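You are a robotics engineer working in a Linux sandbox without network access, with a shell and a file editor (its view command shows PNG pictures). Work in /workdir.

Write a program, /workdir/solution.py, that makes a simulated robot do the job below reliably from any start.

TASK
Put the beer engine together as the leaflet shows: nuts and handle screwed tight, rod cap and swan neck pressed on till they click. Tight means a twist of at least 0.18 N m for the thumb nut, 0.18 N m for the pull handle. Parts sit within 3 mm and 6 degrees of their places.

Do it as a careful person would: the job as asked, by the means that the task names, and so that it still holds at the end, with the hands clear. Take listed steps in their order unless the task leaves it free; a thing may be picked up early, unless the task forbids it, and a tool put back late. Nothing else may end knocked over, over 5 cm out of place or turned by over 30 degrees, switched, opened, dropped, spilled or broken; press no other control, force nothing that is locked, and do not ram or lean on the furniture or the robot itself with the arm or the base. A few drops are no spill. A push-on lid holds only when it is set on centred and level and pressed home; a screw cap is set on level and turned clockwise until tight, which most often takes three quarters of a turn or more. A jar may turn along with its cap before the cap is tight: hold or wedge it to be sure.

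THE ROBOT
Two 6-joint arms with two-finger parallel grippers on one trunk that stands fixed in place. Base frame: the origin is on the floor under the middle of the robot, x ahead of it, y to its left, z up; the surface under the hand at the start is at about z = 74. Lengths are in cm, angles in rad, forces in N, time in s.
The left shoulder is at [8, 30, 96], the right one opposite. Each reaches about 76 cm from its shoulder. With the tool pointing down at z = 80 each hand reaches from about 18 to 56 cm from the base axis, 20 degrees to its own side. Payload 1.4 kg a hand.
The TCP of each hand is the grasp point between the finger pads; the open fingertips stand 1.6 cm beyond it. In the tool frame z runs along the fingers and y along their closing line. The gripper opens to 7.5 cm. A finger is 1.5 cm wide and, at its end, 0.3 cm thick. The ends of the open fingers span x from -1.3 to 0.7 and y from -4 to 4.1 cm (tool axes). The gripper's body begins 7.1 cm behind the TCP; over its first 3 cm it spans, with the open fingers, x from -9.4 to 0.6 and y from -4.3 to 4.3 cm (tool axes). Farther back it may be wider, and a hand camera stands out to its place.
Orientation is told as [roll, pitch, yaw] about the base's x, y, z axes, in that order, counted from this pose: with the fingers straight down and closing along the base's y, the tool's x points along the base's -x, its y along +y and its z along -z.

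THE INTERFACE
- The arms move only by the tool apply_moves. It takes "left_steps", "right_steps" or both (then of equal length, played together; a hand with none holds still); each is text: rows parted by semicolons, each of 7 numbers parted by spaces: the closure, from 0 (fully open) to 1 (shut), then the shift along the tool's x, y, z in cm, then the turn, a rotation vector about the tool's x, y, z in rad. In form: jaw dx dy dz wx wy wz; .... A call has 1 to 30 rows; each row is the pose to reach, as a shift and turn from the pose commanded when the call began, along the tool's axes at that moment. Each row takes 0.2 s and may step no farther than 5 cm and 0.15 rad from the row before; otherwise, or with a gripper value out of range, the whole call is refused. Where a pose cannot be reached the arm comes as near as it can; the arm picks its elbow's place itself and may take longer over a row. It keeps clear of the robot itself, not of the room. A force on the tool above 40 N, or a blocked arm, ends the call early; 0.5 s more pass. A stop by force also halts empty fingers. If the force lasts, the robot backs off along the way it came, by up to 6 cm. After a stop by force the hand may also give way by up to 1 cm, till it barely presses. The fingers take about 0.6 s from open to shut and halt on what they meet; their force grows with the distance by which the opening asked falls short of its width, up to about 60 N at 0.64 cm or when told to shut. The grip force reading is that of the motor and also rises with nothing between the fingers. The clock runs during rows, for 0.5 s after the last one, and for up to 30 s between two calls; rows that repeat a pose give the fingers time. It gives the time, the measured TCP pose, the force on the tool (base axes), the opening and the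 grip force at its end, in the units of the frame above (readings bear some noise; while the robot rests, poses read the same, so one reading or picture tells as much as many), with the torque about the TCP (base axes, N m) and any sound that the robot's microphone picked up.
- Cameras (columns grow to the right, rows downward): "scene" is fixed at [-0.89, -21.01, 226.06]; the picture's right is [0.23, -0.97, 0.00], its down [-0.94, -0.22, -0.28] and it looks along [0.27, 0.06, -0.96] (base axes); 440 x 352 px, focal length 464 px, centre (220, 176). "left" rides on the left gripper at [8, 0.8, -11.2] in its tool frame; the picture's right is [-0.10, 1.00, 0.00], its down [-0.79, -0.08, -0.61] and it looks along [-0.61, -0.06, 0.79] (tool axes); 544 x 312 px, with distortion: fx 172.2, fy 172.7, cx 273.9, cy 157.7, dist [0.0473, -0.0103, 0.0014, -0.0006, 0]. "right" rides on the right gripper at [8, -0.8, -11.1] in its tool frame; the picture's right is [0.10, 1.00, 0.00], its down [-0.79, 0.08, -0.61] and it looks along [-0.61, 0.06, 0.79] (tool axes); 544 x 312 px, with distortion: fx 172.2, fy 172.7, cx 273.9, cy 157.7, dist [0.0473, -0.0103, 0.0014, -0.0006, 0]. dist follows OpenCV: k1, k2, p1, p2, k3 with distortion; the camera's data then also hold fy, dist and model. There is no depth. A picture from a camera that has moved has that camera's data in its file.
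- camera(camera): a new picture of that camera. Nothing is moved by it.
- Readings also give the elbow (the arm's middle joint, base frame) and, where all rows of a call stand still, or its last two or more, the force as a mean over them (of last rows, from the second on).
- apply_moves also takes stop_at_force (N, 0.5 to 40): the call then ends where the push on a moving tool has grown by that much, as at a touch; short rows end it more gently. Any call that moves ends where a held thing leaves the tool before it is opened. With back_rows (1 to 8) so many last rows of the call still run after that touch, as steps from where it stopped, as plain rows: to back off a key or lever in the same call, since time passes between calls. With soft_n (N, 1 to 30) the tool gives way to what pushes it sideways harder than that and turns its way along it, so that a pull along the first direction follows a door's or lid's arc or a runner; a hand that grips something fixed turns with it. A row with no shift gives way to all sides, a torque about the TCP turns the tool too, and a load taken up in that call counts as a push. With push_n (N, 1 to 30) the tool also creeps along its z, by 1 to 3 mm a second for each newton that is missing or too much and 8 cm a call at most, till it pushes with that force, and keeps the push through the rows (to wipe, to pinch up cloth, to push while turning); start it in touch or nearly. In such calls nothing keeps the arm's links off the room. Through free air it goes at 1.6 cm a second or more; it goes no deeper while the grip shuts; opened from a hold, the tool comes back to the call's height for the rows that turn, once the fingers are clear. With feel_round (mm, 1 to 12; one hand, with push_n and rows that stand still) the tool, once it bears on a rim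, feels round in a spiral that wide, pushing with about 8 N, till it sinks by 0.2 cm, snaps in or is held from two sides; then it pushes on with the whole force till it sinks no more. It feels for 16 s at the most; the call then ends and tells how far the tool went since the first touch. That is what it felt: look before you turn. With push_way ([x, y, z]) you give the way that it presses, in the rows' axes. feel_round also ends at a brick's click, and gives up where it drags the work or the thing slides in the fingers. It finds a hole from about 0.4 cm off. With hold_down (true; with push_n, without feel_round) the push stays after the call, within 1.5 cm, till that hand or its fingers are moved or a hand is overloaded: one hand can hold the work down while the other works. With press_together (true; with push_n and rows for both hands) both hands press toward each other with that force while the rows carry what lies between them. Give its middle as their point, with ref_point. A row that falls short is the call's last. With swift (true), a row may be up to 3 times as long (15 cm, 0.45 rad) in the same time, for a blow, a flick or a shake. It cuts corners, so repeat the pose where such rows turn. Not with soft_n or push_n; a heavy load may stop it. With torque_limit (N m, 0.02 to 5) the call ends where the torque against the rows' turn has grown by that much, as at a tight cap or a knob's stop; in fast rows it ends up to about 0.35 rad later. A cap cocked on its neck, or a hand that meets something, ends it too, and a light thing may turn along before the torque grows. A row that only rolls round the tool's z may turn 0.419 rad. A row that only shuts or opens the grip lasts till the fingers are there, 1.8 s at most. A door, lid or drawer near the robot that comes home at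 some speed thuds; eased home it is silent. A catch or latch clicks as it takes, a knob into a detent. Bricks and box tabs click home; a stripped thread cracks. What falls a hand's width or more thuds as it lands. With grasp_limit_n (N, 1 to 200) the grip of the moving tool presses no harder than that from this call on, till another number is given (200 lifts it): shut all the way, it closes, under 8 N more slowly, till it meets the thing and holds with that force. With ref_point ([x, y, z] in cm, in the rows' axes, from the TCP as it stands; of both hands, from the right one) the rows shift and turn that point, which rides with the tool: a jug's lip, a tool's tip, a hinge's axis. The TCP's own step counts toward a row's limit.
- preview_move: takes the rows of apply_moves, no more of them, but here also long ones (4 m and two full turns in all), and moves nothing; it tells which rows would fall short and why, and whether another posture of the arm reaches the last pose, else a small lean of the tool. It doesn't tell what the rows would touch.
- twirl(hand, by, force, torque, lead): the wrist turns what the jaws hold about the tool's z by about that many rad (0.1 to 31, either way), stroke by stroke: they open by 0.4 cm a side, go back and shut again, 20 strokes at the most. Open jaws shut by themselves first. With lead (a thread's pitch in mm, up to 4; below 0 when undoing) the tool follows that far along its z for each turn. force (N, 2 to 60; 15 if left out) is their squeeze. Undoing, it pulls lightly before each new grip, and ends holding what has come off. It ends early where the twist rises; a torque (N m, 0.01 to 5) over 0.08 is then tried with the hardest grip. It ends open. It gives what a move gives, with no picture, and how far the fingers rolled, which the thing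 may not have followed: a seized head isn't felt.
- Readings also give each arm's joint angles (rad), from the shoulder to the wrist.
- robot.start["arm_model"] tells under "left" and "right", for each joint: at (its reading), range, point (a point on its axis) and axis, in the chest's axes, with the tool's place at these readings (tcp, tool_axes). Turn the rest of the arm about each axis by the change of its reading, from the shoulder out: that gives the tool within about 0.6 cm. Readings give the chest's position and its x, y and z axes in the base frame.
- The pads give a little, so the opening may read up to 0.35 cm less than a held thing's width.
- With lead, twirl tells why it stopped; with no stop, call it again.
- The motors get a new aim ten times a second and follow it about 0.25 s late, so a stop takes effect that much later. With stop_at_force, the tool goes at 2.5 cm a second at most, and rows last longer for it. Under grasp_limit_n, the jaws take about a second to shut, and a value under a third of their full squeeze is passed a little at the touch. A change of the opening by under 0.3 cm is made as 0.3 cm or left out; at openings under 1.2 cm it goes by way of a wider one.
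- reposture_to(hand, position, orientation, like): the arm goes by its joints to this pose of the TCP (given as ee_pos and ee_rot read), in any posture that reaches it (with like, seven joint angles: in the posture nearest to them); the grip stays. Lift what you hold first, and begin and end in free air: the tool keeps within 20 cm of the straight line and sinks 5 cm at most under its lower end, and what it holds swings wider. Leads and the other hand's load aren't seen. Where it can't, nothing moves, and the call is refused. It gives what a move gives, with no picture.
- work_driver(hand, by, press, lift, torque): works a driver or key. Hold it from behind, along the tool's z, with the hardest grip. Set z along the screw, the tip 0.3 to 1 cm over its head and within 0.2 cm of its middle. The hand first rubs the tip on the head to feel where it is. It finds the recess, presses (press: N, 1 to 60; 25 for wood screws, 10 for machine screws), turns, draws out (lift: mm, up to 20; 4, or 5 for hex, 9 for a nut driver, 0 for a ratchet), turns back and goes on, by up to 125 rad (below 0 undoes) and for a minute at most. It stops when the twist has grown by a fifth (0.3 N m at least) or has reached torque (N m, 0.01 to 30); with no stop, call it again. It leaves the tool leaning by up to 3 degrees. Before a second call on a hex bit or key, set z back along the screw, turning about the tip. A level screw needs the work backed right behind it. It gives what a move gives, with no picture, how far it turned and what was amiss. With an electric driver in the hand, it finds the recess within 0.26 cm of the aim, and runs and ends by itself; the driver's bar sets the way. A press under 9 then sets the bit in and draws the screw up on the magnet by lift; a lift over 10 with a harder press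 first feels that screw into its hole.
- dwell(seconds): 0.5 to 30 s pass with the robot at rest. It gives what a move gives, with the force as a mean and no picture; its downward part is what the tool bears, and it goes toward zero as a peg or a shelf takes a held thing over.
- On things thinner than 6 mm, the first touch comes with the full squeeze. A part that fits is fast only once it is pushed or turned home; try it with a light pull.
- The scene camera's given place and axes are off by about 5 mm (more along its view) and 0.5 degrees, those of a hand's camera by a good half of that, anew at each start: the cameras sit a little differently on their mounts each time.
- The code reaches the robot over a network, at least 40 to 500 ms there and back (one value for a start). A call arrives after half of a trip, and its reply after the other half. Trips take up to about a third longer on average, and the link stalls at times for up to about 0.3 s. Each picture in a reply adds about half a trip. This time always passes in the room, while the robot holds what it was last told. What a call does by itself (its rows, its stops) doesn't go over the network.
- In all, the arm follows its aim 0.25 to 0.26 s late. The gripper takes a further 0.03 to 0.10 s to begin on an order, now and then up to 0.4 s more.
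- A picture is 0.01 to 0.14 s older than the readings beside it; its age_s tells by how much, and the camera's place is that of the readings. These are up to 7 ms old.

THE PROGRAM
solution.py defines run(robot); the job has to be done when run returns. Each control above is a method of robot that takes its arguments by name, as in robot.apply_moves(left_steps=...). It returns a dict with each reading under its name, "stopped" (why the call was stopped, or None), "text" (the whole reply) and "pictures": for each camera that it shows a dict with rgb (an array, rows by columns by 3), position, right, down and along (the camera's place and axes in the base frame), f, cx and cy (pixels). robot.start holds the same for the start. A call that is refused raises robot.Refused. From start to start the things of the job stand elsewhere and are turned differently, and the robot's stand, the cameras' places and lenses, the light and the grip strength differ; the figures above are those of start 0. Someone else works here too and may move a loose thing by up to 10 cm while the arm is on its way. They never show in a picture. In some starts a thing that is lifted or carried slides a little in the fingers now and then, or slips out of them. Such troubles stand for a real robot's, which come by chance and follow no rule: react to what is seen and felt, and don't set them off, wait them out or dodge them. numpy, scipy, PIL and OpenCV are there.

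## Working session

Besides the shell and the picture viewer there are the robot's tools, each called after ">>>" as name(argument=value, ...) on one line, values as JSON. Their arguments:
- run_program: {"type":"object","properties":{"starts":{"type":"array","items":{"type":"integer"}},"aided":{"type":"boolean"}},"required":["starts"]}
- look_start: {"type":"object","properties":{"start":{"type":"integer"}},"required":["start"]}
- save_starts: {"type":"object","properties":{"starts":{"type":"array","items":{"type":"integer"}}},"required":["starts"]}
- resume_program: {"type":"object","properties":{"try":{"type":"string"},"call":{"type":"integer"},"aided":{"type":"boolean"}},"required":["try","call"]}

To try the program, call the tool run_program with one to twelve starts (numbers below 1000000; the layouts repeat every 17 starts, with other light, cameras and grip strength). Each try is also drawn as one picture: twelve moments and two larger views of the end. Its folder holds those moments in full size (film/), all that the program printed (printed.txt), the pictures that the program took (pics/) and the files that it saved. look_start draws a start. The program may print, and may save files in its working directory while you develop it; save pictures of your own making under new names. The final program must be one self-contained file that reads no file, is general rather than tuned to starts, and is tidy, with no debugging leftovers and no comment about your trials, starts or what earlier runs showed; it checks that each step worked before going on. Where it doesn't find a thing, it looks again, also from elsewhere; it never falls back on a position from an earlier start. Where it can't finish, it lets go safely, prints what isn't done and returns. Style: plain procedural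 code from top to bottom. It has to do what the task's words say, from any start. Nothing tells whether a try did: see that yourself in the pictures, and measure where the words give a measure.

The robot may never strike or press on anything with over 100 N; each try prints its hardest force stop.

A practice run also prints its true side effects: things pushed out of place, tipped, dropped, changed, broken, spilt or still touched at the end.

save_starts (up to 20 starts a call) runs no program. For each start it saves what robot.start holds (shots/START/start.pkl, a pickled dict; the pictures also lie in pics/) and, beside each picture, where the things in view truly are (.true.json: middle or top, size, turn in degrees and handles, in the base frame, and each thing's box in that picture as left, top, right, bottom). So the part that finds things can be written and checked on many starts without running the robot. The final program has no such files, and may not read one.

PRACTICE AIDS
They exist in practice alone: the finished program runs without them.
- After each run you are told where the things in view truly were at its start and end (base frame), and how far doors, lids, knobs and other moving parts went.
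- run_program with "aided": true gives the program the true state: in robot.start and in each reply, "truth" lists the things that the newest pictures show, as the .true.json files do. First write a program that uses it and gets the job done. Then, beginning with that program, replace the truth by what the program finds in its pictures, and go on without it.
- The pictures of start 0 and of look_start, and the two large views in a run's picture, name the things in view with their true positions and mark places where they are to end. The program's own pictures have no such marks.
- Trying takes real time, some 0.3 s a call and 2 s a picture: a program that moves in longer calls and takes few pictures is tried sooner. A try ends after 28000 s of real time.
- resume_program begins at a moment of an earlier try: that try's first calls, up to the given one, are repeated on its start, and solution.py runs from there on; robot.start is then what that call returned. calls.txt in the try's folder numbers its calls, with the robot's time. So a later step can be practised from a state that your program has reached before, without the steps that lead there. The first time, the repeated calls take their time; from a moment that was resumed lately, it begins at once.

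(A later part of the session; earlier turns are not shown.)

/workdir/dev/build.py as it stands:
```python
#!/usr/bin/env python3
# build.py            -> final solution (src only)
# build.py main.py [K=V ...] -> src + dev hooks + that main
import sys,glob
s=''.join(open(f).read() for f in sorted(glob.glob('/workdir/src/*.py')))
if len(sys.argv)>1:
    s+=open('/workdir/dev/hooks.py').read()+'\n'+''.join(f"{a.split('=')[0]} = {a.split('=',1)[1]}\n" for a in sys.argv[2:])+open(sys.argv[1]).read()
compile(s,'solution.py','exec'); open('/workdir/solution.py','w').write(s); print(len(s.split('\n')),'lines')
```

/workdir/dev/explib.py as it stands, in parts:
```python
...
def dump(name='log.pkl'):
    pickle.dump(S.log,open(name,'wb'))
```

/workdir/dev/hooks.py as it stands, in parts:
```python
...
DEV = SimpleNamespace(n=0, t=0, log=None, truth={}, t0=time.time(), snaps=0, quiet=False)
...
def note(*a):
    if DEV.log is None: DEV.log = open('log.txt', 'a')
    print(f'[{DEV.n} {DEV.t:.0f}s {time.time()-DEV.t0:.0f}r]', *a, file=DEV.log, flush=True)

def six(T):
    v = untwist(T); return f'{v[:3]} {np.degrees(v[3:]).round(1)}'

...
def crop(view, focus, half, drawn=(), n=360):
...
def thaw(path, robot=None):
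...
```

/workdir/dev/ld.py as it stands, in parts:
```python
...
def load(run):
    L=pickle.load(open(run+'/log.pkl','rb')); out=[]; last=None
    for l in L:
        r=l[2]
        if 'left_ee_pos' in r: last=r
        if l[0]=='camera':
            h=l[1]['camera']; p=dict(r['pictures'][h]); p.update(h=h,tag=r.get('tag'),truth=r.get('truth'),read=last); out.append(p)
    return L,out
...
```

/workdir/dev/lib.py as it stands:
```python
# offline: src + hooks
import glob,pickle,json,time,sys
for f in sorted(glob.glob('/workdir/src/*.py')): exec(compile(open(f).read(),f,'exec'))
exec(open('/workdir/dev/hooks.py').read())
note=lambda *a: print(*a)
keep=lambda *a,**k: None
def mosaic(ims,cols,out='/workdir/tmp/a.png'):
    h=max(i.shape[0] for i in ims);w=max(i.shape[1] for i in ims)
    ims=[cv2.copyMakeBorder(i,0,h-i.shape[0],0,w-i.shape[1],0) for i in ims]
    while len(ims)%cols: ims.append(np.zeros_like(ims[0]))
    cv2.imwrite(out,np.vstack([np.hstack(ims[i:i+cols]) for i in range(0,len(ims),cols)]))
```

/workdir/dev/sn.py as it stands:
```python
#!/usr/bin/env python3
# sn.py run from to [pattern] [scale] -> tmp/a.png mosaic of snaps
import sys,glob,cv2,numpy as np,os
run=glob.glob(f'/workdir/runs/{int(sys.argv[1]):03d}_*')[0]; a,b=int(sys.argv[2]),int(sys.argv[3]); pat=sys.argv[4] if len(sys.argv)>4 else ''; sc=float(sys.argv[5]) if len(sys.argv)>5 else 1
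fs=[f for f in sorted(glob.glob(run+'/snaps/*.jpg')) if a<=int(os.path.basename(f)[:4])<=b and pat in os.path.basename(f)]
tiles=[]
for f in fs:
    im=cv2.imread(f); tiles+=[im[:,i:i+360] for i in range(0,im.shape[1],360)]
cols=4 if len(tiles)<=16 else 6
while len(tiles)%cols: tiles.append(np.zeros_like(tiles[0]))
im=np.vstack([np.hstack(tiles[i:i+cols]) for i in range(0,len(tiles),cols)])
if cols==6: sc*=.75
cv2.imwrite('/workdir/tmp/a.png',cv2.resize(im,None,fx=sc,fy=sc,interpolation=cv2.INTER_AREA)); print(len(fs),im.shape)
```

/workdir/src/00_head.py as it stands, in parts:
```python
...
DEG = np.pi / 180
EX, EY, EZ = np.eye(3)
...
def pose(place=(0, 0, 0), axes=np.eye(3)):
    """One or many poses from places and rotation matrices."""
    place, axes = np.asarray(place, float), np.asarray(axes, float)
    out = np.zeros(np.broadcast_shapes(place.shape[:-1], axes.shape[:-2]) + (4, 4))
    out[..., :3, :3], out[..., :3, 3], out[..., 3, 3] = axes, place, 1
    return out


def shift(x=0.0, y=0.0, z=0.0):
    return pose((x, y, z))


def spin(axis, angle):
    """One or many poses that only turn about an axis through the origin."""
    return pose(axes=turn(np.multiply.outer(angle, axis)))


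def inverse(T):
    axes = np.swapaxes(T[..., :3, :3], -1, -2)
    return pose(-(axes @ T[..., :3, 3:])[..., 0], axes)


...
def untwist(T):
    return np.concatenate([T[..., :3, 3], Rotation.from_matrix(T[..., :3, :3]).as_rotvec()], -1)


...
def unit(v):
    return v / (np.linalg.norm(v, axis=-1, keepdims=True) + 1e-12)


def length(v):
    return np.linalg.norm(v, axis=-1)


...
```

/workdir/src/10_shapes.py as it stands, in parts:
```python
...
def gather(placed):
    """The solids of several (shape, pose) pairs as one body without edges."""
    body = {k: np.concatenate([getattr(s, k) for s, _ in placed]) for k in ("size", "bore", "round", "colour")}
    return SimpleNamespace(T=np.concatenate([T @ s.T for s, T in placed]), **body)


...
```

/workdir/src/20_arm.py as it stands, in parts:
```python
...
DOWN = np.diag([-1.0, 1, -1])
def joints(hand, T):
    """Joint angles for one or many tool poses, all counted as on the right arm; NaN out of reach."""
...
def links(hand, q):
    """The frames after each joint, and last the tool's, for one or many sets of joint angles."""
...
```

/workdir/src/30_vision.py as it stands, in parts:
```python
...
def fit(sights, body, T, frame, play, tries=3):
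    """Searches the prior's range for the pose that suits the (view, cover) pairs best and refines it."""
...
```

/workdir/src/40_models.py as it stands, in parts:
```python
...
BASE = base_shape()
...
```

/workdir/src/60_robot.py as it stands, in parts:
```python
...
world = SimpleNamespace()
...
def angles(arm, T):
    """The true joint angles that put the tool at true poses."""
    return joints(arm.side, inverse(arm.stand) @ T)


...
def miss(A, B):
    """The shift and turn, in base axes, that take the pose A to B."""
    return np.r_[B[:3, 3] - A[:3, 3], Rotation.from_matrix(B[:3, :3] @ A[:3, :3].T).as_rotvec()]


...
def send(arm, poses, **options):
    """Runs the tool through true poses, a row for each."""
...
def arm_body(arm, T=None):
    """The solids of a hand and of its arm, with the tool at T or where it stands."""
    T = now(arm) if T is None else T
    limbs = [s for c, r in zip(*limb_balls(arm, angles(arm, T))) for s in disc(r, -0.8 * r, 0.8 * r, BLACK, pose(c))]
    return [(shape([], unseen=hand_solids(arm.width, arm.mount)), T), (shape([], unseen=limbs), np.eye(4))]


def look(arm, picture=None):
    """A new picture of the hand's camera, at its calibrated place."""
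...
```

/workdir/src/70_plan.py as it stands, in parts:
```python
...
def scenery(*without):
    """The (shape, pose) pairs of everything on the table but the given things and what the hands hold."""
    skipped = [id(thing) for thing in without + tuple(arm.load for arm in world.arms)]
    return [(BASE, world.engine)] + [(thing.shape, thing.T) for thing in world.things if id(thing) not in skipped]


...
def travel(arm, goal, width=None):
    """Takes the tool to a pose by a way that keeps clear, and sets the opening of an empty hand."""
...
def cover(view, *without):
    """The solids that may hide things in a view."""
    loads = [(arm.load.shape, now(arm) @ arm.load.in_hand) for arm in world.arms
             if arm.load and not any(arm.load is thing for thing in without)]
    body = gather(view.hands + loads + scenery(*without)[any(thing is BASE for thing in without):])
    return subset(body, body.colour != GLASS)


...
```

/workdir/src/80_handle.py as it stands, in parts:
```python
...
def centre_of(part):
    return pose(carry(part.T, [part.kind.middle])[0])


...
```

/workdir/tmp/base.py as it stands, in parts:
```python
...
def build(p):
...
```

View /workdir/tmp/a.png

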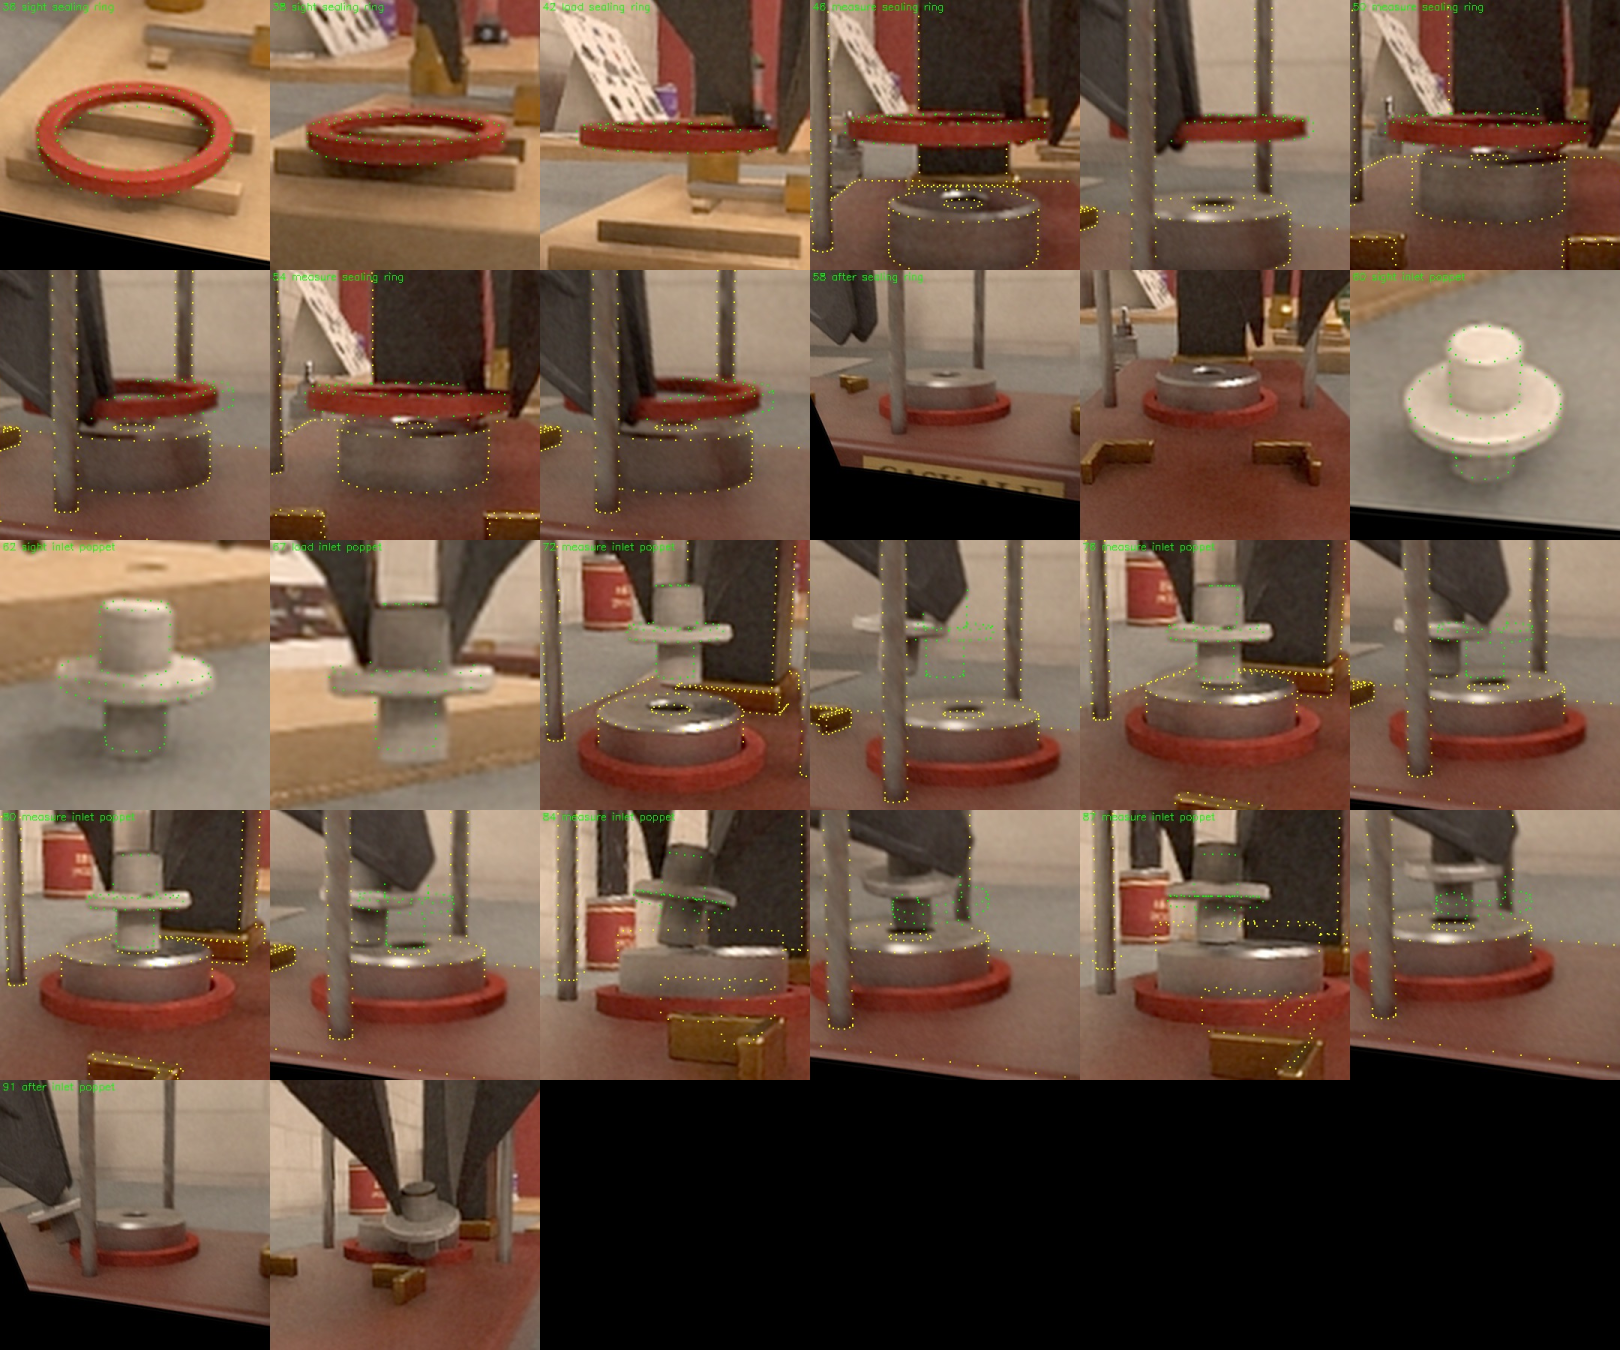

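```bash
cd /workdir && export OMP_NUM_THREADS=1 OPENBLAS_NUM_THREADS=1 && cat > tmp/t.py <<'EOF'
exec(open('dev/lib.py').read())
ims=[]
for n in ('0060','0062','0067'):
    d=thaw(glob.glob(f'runs/013*/ck/{n}*')[0]); part=d['part']; v=d['views'][0]
    c=centre_of(part)[:3,3]; ray=unit(c-v.T[:3,3]); print(n,'cam',v.T[:3,3],'est',c,[t['centre'] for t in DEV.last if t['name']==part.name], 'range',length(c-v.T[:3,3]))
    o=[]
    for s in (-1.2,-.9,-.6,-.3,0,.3):
        T=pose(s*ray)@part.T; f=fit([(v,cover(v,part))],part.shape,T,pose(c),[.1,.1,.1,.03,.03,0],3); o.append((round((centre_of(SimpleNamespace(T=f.T,kind=part.kind))[:3,3]-c)@ray,2),round(f.score,2)))
        if s in(-.9,-.6,0): ims.append(crop(v,c,2,[(part.shape,f.T,cover(v,part))]))
    print([(float(a),float(b)) for a,b in o])
    ims.append(crop(v,c,2))
mosaic(ims,4)
EOF
python3 tmp/t.py
```

```text
0060 cam [24.85 51.33 86.4 ] est [37.73 40.49 75.3 ] [[37.8, 40.2, 75.3]] range 20.158678695342644
[(-1.19, 0.46), (-0.89, 0.52), (-0.6, 0.55), (-0.3, 0.56), (-0.01, 0.54), (0.29, 0.49)]
0062 cam [24.82 52.34 79.22] est [37.7  40.47 75.3 ] [[37.8, 40.2, 75.3]] range 17.954646205452377
[(-1.2, 0.32), (-0.9, 0.33), (-0.6, 0.36), (-0.3, 0.37), (-0.0, 0.38), (0.3, 0.35)]
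0067 cam [26.56 50.53 79.31] est [37.67 40.5  77.85] [[37.3, 40.6, 77.8]] range 15.040887597055962
[(-1.2, 0.46), (-0.89, 0.4), (-0.6, 0.39), (-0.3, 0.39), (-0.0, 0.39), (0.3, 0.37)]
```

View /workdir/tmp/a.png

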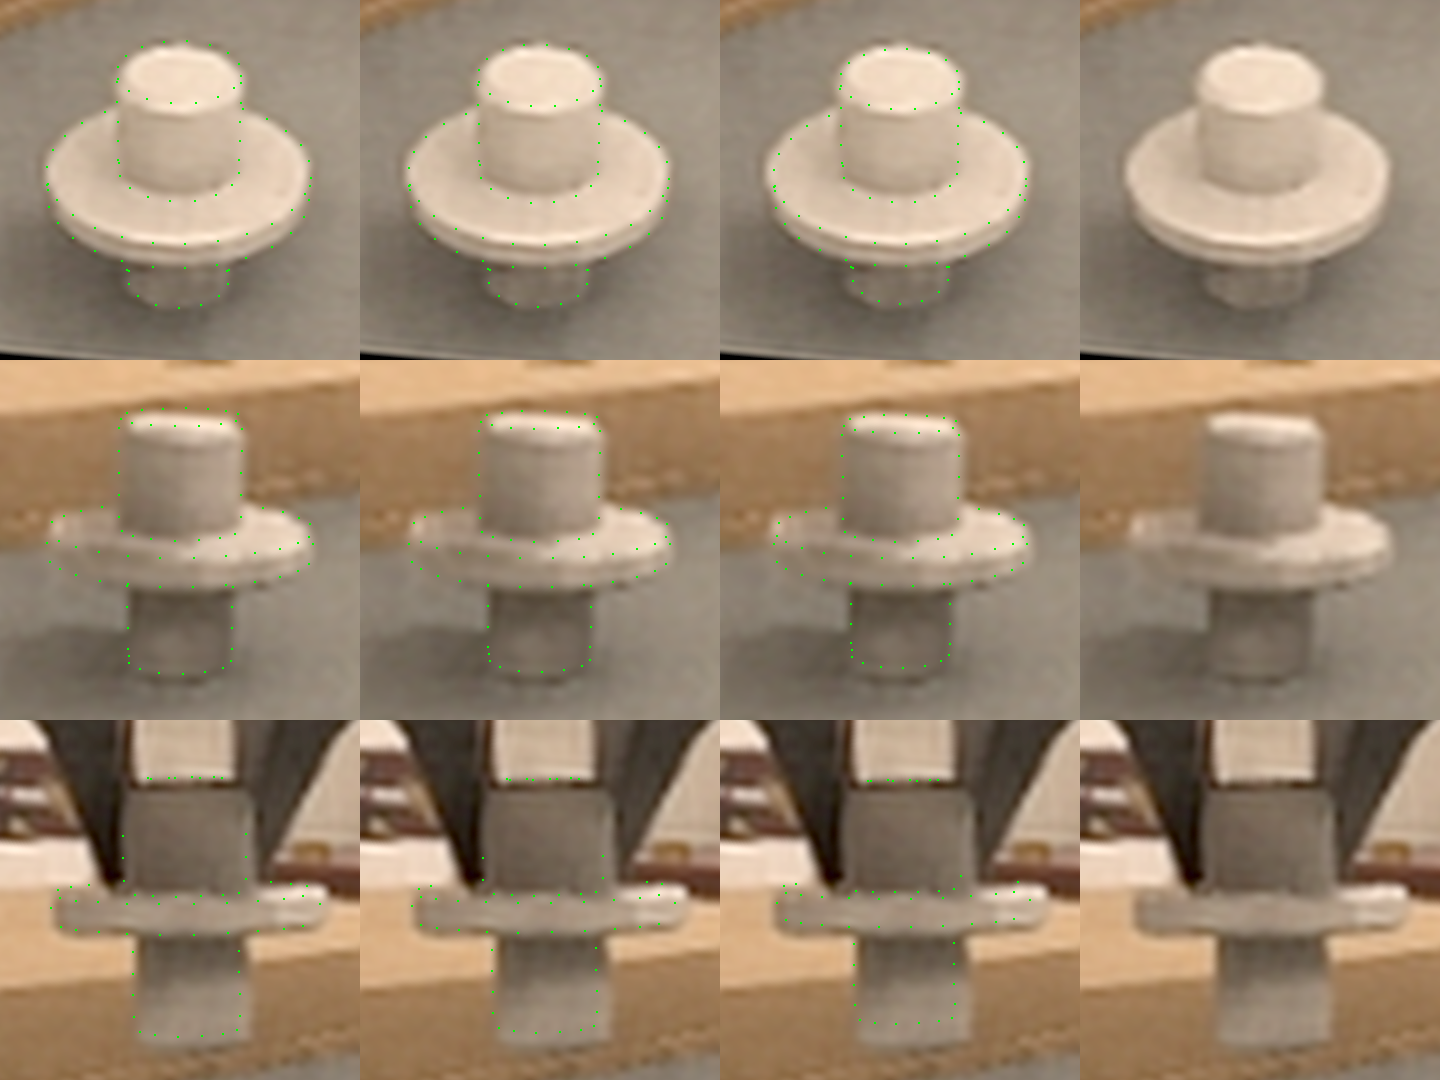

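```bash
cd /workdir && export OMP_NUM_THREADS=1 OPENBLAS_NUM_THREADS=1 && cat > tmp/t.py <<'EOF'
exec(open('dev/lib.py').read())
ims=[]
for n in ('0046','0050','0054','0072','0076','0080','0084','0087','0091'):
    d=thaw(glob.glob(f'runs/013*/ck/{n}*v_*')[0]); part=d['part']; v=[v for v in d['views'] if v.arm.side=='left'][0]; arm=v.arm
    q=joints('left',v.read)+arm.offsets; T0=arm.base@links('left',q)[-1]; v.T=T0@arm.mount
    J=np.array([untwist(T0@inverse(arm.base@links('left',q+1e-4*e)[-1]))/1e-4 for e in np.eye(6)]).T
    play=np.hstack([J*np.array([.004,.006,.006,.02,.02,.02]),np.eye(6)[:,:3]*.08])
    cov=gather(scenery()[1:]+[(part.shape,part.T)]); cov=gather([(cov,np.eye(4))]+arm_body(arm,T0)[:1])
    f=fit([(v,cov)],BASE,world.engine,np.eye(4),play,8)
    true=world.engine@inverse(f.T)@T0
    print(n,round(f.score,2),'tool err',six(inverse(T0)@true),'dq mrad',(1000*(angles(SimpleNamespace(side='left',stand=arm.base),true)-q)).round(),'F',arm.force,'q',q)
EOF
python3 tmp/t.py; tail -12 runs/013*/log.txt | head -3
```

```text
0046 0.42 tool err [-0.05  0.09 -0.13] [-0.3  0.4 -0.2] dq mrad [-0. -2. -5.  4.  9. -6.] F [-2.5  1.5 -0.3] q [-0.37  1.2   0.81  0.76 -0.9   1.1 ]
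0050 0.41 tool err [ 0.11  0.26 -0.38] [-0.6  0.6 -0.4] dq mrad [ 5. -3. -4.  5. 12. -6.] F [5.  1.8 6.2] q [-0.37  1.17  0.93  0.64 -0.89  1.08]
0054 0.41 tool err [ 0.02  0.29 -0.38] [-0.7  0.5 -0.5] dq mrad [  4.  -4.  -5.   3.  11. -10.] F [-8.1  6.1  7.9] q [-0.38  1.18  0.91  0.66 -0.87  1.09]
0072 0.56 tool err [ 0.04 -0.06  0.23] [-0.2 -0.   0.2] dq mrad [-4.  4. -0. -8.  6. -2.] F [-4.1  1.9 -0.1] q [-0.41  0.92  1.41 -0.01 -0.57  0.46]
0076 0.48 tool err [0.08 0.08 0.12] [-0.5  0.1  0. ] dq mrad [-2.  3.  1. -7. 10. -3.] F [-0.7  0.   1.2] q [-0.42  0.95  1.39 -0.04 -0.57  0.45]
0080 0.49 tool err [0.11 0.09 0.12] [-0.5  0.1  0. ] dq mrad [-2.  3.  1. -8. 11. -3.] F [-2.5  1.6  0.4] q [-0.42  0.95  1.4  -0.06 -0.58  0.45]
0084 0.48 tool err [-0.53  0.07  0.15] [-0.2 -0.3  0.4] dq mrad [-5. -3. -8.  1.  6. -1.] F [-0.4 -1.1 12.1] q [-0.42  0.96  1.59 -0.48 -0.59  0.45]
0087 0.46 tool err [-0.68  0.09  0.08] [-0.2 -0.6  0.5] dq mrad [ -3.  -3. -10.  -1.   1.  -2.] F [-0.1 -1.3 13. ] q [-0.4   0.99  1.45 -0.25 -0.64  0.41]
0091 0.46 tool err [-0.03  0.19 -0.01] [-0.5  0.1  0.2] dq mrad [ 0.  0. -3.  0.  9.  2.] F [ 1.7 -0.3  4.3] q [-0.35  0.91  1.53 -0.08 -0.68  0.43]
    part, step, move = dev_pick(k)
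                       ~~~~~~~~^^^
  File "solution.py", line 1549, in dev_pick
```

```bash
cd /workdir
cat > dev/m_exp.py <<'EOF'
import glob
def run(robot):
    d = thaw(glob.glob('/workdir/runs/013*/ck/0034_calibrated.pkl')[0], robot); DEV.quiet = True
    arm = world.arms[0]; out = []
    for az, tilt in ((40, 50), (75, 25)):
        T = world.engine @ shift(-8, -1, 4.2) @ spin(EZ, az * DEG) @ spin(EY, -tilt * DEG) @ pose(axes=DOWN)
        travel(arm, shift(z=1) @ T, 0)
        for dz in (0, -.6, -1, -1.4, -1.8, -2.3, -2.8, -3.4, -2.3, -1.4, -.6, 1):
            r = send(arm, shift(z=dz) @ T); v = look(arm)
            f = fit([(v, cover(v, BASE))], BASE, world.engine, v.tool, [.4, .3, .4, .01, .01, .01], 5)
            true = world.engine @ inverse(f.T) @ v.tool
            qa, qr = joints('left', arm.aim), joints('left', arm.read)
            note(dz, 'F', arm.force, 'M', arm.torque, 'aim-read', (1000 * (qa - qr)).round(), 'read', (inverse(world.engine) @ v.tool)[:3, 3], 'true', (inverse(world.engine) @ true)[:3, 3], round(f.score, 2), 'flex', (1000 * (angles(arm, true) - angles(arm, v.tool))).round(), r['stopped'])
            out.append((qa, qr, arm.force, arm.torque, true, v.tool))
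            if r['stopped']: break
    pickle.dump(out, open('press.pkl', 'wb'))
EOF
python3 dev/build.py dev/m_exp.py
```

```text
1538 lines
```

>>> resume_program(try="013_start7", call=34)

```text
start 7: the program ran to its end; ended at 111 s after 40 calls; force stops 1, the hardest at 44 N; side effects: none; picture: runs/014_start7/film.png
truly, at the start (base frame, cm): inlet poppet middle [37.8, 40.2, 75.3], turned -104.0 degrees; sealing ring middle [48.2, -24.5, 77.0], turned -95.0 degrees; pump cylinder middle [35.3, 23.3, 77.7], turned 136.0 degrees; piston middle [45.3, 15.7, 80.0], turned -88.0 degrees; cylinder head middle [32.5, -9.8, 75.3], turned 156.0 degrees; gland bush middle [44.4, 48.8, 75.1], turned 139.0 degrees; rocker arm middle [65.4, -22.9, 76.6], turned -81.0 degrees; pivot pin middle [46.3, -32.3, 76.8], turned -95.0 degrees; drip catcher middle [29.1, 9.4, 75.0], turned -64.0 degrees; pump clip middle [34.9, -53.5, 78.2], turned 164.0 degrees; thumb nut middle [46.4, 3.2, 74.8], turned -93.0 degrees; thumb nut middle [28.3, -24.7, 74.8], turned -75.0 degrees; rod cap middle [42.2, -1.5, 74.9], turned -59.0 degrees; swan neck middle [55.0, 29.9, 82.6], turned -92.0 degrees; pull handle middle [49.0, -38.6, 85.5], turned -95.0 degrees; peg board middle [47.6, -30.9, 75.7], turned -95.0 degrees
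truly, at the end (base frame, cm): inlet poppet middle [37.8, 40.2, 75.3], turned -104.0 degrees; sealing ring middle [48.2, -24.5, 77.0], turned -95.0 degrees; cylinder head middle [32.5, -9.8, 75.3], turned 156.0 degrees; gland bush middle [44.4, 48.8, 75.1], turned 139.0 degrees; rocker arm middle [65.4, -22.9, 76.6], turned -81.0 degrees; pivot pin middle [46.3, -32.3, 76.8], turned -95.0 degrees; drip catcher middle [29.1, 9.4, 75.0], turned -64.0 degrees; pump clip middle [34.9, -53.5, 78.2], turned 164.0 degrees; thumb nut middle [46.4, 3.2, 74.8], turned -93.0 degrees; thumb nut middle [28.3, -24.7, 74.8], turned -75.0 degrees; rod cap middle [42.2, -1.5, 74.9], turned -59.0 degrees; swan neck middle [55.0, 29.9, 82.6], turned -92.0 degrees; pull handle middle [49.0, -38.6, 85.5], turned -95.0 degrees; parts block middle [51.1, 33.1, 75.0], turned -92.0 degrees; leaflet middle [72.6, 37.2, 87.3], turned -83.0 degrees; peg board middle [47.6, -30.9, 75.7], turned -95.0 degrees
```

```bash
cd /workdir && cut -c1-300 runs/014_start7/log.txt
```

```text
[37 80s 64r] 0 F [-3.6  1.1  1.6] M [0.05 0.09 0.  ] aim-read [-2.  9. -7. -7. -1. -0.] read [-8.22 -1.15  4.33] true [-8.3  -1.    4.29] 0.44 flex [  1.   4. -11.  11.   5.   2.] None
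[39 82s 66r] -0.6 F [-2.6  1.3  1.4] M [0.01 0.02 0.01] aim-read [ -3.  10.  -4. -11.  -1.  -0.] read [-8.21 -1.1   3.85] true [-8.27 -0.92  3.81] 0.44 flex [  1.   6. -15.  16.   5.   1.] None
[41 83s 68r] -1 F [-6.8  3.7  6.4] M [0.06 0.   0.09] aim-read [ -2.  13.  -2. -16.  -1.  -0.] read [-8.18 -1.06  3.61] true [-8.26 -0.87  3.65] 0.44 flex [  1.   4. -15.  17.   5.   1.] None
[43 84s 70r] -1.4 F [-11.3   7.2  13.2] M [0.1  0.1  0.06] aim-read [ -3.  17.   1. -22.   6.   3.] read [-8.08 -1.03  3.47] true [-8.23 -0.79  3.64] 0.43 flex [  3.   1. -14.  18.   4.   2.] None
[45 86s 72r] -1.8 F [-12.    9.4  19.1] M [0.16 0.1  0.03] aim-read [ -5.  24.   1. -28.  13.   4.] read [-8.09 -1.03  3.37] true [-8.24 -0.78  3.63] 0.43 flex [  3.  -1. -14.  18.   3.   1.] None
[47 88s 74r] -2.3 F [-17.8  14.8  27.1] M [0.19 0.1  0.1 ] aim-read [ -7.  32.   1. -35.  21.   9.] read [-8.06 -1.05  3.23] true [-8.26 -0.77  3.63] 0.44 flex [  5.  -4. -13.  19.   0.   1.] None
[48 89s 76r]   . l 1  at [-7.93 -1.07  3.55] F [-3  3  8] w 0.0 stopped in row 1 (left hand): the force on the tool passed its limit at 44 N (the readings are from after the stop); the commanded pose is now the measured one stops so far: 1, the hardest at 44 N stopped in row 1 (left hand): the force
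[49 89s 76r] -2.8 F [-3.1  3.2  8. ] M [0.04 0.1  0.01] aim-read [-1.  0. -1.  1.  0.  1.] read [-7.96 -1.06  3.57] true [-8.06 -0.85  3.64] 0.44 flex [  2.   3. -15.  18.   2.   0.] stopped in row 1 (left hand): the force on the tool passed its limit at 44 N (the readings are from after the stop); 
[52 94s 81r] 0 F [-0.6  1.5  1.6] M [ 0.    0.09 -0.04] aim-read [  5.  -2.  -5.   2. -21.   1.] read [-8.11 -1.09  3.99] true [-8.05 -0.85  4.09] 0.51 flex [ -2.  19. -42.  28.  12.  -3.] None
[54 96s 83r] -0.6 F [0.2 0.9 8.6] M [0.03 0.05 0.01] aim-read [  4.   2.  -0.  -7. -21.   0.] read [-8.17 -1.07  3.65] true [-8.07 -0.85  3.87] 0.5 flex [ -3.  12. -33.  23.  10.  -3.] None
[56 97s 85r] -1 F [-3.5  1.4 11.7] M [-0.03  0.04  0.  ] aim-read [  4.   5.   7. -20. -21.   1.] read [-8.21 -1.09  3.57] true [-8.07 -0.85  3.88] 0.51 flex [ -3.  12. -36.  25.  10.  -2.] None
[58 98s 87r] -1.4 F [-3.   0.7 15.5] M [-0.01  0.07 -0.01] aim-read [  3.  10.  10. -28. -21.   0.] read [-8.25 -1.08  3.48] true [-8.06 -0.85  3.88] 0.5 flex [ -4.  11. -37.  27.  11.  -4.] None
[60 100s 89r] -1.8 F [-2.9  1.  20.1] M [ 0.09  0.13 -0.03] aim-read [  4.  15.  12. -36. -23.   1.] read [-8.2  -1.12  3.36] true [-8.06 -0.86  3.87] 0.51 flex [ -3.   7. -34.  26.  11.  -3.] None
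[62 101s 91r] -2.3 F [-10.1   5.1  25.1] M [0.04 0.11 0.1 ] aim-read [  4.  18.  21. -52. -25.   0.] read [-8.26 -1.12  3.22] true [-8.05 -0.86  3.88] 0.51 flex [ -4.   5. -35.  28.  12.  -3.] None
[64 103s 93r] -2.8 F [-7.2  3.1 30.8] M [0.12 0.15 0.05] aim-read [  4.  25.  19. -60. -27.  -0.] read [-8.34 -1.2   2.99] true [-8.04 -0.86  3.87] 0.51 flex [ -5.   3. -40.  31.  12.  -3.] None
[66 104s 95r] -3.4 F [-8.   2.9 33. ] M [0.14 0.24 0.04] aim-read [  4.  26.  23. -75. -28.   0.] read [-8.45 -1.36  2.46] true [-8.04 -0.88  3.88] 0.5 flex [ -6.  -6. -42.  33.  12.  -4.] None
[68 106s 97r] -2.3 F [-5.7  0.8 26.9] M [0.13 0.16 0.03] aim-read [  3.  19.  17. -48. -28.  -1.] read [-8.39 -1.08  3.19] true [-8.05 -0.86  3.87] 0.51 flex [ -7.   4. -36.  28.  13.  -4.] None
[70 107s 99r] -1.4 F [-4.6  2.  14.8] M [ 0.09  0.16 -0.03] aim-read [  4.   9.  12. -30. -29.  -1.] read [-8.33 -1.06  3.45] true [-8.04 -0.86  3.88] 0.51 flex [ -6.  11. -39.  28.  12.  -3.] None
[72 109s 101r] -0.6 F [-2.1  1.   5.8] M [0.08 0.06 0.01] aim-read [  5.  -1.   5. -12. -29.  -1.] read [-8.24 -1.04  3.67] true [-8.04 -0.86  3.89] 0.51 flex [ -5.  15. -38.  27.  12.  -3.] None
[74 110s 103r] 1 F [ 5.1 -2.9 -0.9] M [ 0.05 -0.02 -0.01] aim-read [  4.  -5.  -6.   7. -24.  -1.] read [-8.18 -1.04  4.81] true [-7.97 -0.93  4.84] 0.52 flex [ -6.  20. -41.  29.  12.  -3.] None
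```

```bash
cd /workdir && export OMP_NUM_THREADS=1 OPENBLAS_NUM_THREADS=1 && cat > tmp/t.py <<'EOF'
exec(open('dev/lib.py').read())
out=pickle.load(open('runs/014_start7/press.pkl','rb'))
for qa,qr,F,M,true,tool in out:
    T=links('left',qr)[-1]; J=np.array([miss(T,links('left',qr+1e-4*e)[-1])/1e-4 for e in np.eye(6)]).T; J[:3]/=100
    tau=J.T@np.r_[F,M]
    print(F,'tau',tau,'d',(1000*(qr-qa)).round(),'k',(tau/(qr-qa)).round(),'flex',miss(tool,true)[:3],np.degrees(miss(tool,true)[3:]).round(1))
EOF
python3 tmp/t.py
```

```text
[-3.6  1.1  1.6] tau [-0.34 -0.11  0.87  0.59 -0.24 -0.12] d [ 2. -9.  7.  7.  1.  0.] k [-145.   13.  121.   82. -204. -297.] flex [ 0.15  0.09 -0.03] [0.3 0.1 0.2]
[-2.6  1.3  1.4] tau [ 0.02 -0.22  0.56  0.37 -0.11 -0.07] d [  3. -10.   4.  11.   1.   0.] k [   7.   21.  129.   33. -162. -193.] flex [ 0.17  0.06 -0.04] [0.4 0.3 0.2]
[-6.8  3.7  6.4] tau [ 0.26 -2.03  0.57  0.57 -0.27 -0.16] d [  2. -13.   2.  16.   1.   0.] k [ 110.  155.  265.   36. -533. -391.] flex [0.19 0.08 0.04] [0.3 0.2 0.2]
[-11.3   7.2  13.2] tau [ 0.86 -4.58  0.32  0.74 -0.51 -0.25] d [  3. -17.  -1.  22.  -6.  -3.] k [ 265.  273. -221.   34.   81.   84.] flex [0.24 0.15 0.17] [0.3 0.1 0.3]
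[-12.    9.4  19.1] tau [ 1.76 -7.45 -1.12  0.2  -0.51 -0.18] d [  5. -24.  -1.  28. -13.  -4.] k [339. 311. 963.   7.  40.  52.] flex [0.26 0.15 0.26] [0.2 0.1 0.3]
[-17.8  14.8  27.1] tau [  3.09 -10.36  -1.17   0.46  -0.62  -0.28] d [  7. -32.  -1.  35. -21.  -9.] k [ 424.  322. 2124.   13.   30.   32.] flex [0.28 0.2  0.39] [0.1 0.1 0.3]
[-3.1  3.2  8. ] tau [ 0.84 -3.45 -1.16 -0.27 -0.2  -0.09] d [ 1. -0.  1. -1. -0. -1.] k [ 1137. 10008. -1790.   234.  1109.    77.] flex [0.2  0.11 0.07] [0.2 0.3 0.2]
[-0.6  1.5  1.6] tau [ 0.56 -0.57 -0.05  0.26  0.13  0.08] d [-5.  2.  5. -2. 21. -1.] k [-107. -310.  -10. -154.    6. -104.] flex [ 0.25 -0.05  0.1 ] [0.6 0.  0.3]
[0.2 0.9 8.6] tau [ 0.51 -4.55 -2.51 -0.44  0.18  0.03] d [-4. -2.  0.  7. 21. -0.] k [ -124.  2906. -9272.   -67.     9.   -73.] flex [ 0.22 -0.1   0.22] [ 0.4 -0.1  0.2]
[-3.5  1.4 11.7] tau [-0.16 -5.62 -2.42  0.16 -0.05 -0.01] d [-4. -5. -7. 20. 21. -1.] k [  46. 1190.  335.    8.   -2.    9.] flex [ 0.24 -0.14  0.31] [ 0.4 -0.2  0.2]
[-3.   0.7 15.5] tau [-0.4  -7.76 -3.78 -0.22 -0.11 -0.02] d [ -3. -10. -10.  28.  21.  -0.] k [141. 773. 383.  -8.  -5. 797.] flex [ 0.23 -0.19  0.39] [ 0.4 -0.2  0.2]
[-2.9  1.  20.1] tau [ -0.25 -10.13  -5.06  -0.4    0.01   0.04] d [ -4. -15. -12.  36.  23.  -1.] k [ 55. 681. 429. -11.   0. -63.] flex [ 0.26 -0.13  0.51] [ 0.4 -0.3  0.2]
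[-10.1   5.1  25.1] tau [  0.16 -11.34  -4.08   1.22   0.14   0.  ] d [ -4. -18. -21.  52.  25.  -0.] k [-40. 621. 195.  24.   6. -14.] flex [ 0.26 -0.21  0.65] [ 0.4 -0.4  0.2]
[-7.2  3.1 30.8] tau [ -0.17 -14.93  -6.76   0.14   0.12   0.02] d [ -4. -25. -19.  60.  27.   0.] k [ 41. 590. 360.   2.   4. 114.] flex [ 0.34 -0.29  0.89] [ 0.3 -0.6  0.2]
[-8.   2.9 33. ] tau [ -0.48 -15.8   -7.02   0.32   0.02   0.02] d [ -4. -26. -23.  75.  28.  -0.] k [ 117.  604.  311.    4.    1. -375.] flex [ 0.48 -0.41  1.42] [ 0.1 -1.   0.2]
[-5.7  0.8 26.9] tau [ -0.97 -13.29  -6.33  -0.19  -0.13  -0.03] d [ -3. -19. -17.  48.  28.   1.] k [337. 685. 373.  -4.  -5. -28.] flex [ 0.22 -0.34  0.69] [ 0.4 -0.5  0.1]
[-4.6  2.  14.8] tau [-0.16 -6.89 -2.82  0.43  0.02  0.07] d [ -4.  -9. -12.  30.  29.   1.] k [ 42. 807. 243.  14.   1. 101.] flex [ 0.21 -0.28  0.43] [ 0.5 -0.3  0.1]
[-2.1  1.   5.8] tau [-0.01 -2.63 -0.99  0.27  0.07  0.03] d [-5.  1. -5. 12. 29.  1.] k [    1. -4351.   194.    23.     2.    43.] flex [ 0.18 -0.2   0.21] [ 0.6 -0.1  0.2]
[ 5.1 -2.9 -0.9] tau [-0.2  -0.49 -1.45 -1.32 -0.02 -0.04] d [-4.  5.  6. -7. 24.  1.] k [  46. -103. -233.  198.   -1.  -47.] flex [ 0.1  -0.22  0.03] [0.7 0.1 0.1]
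```

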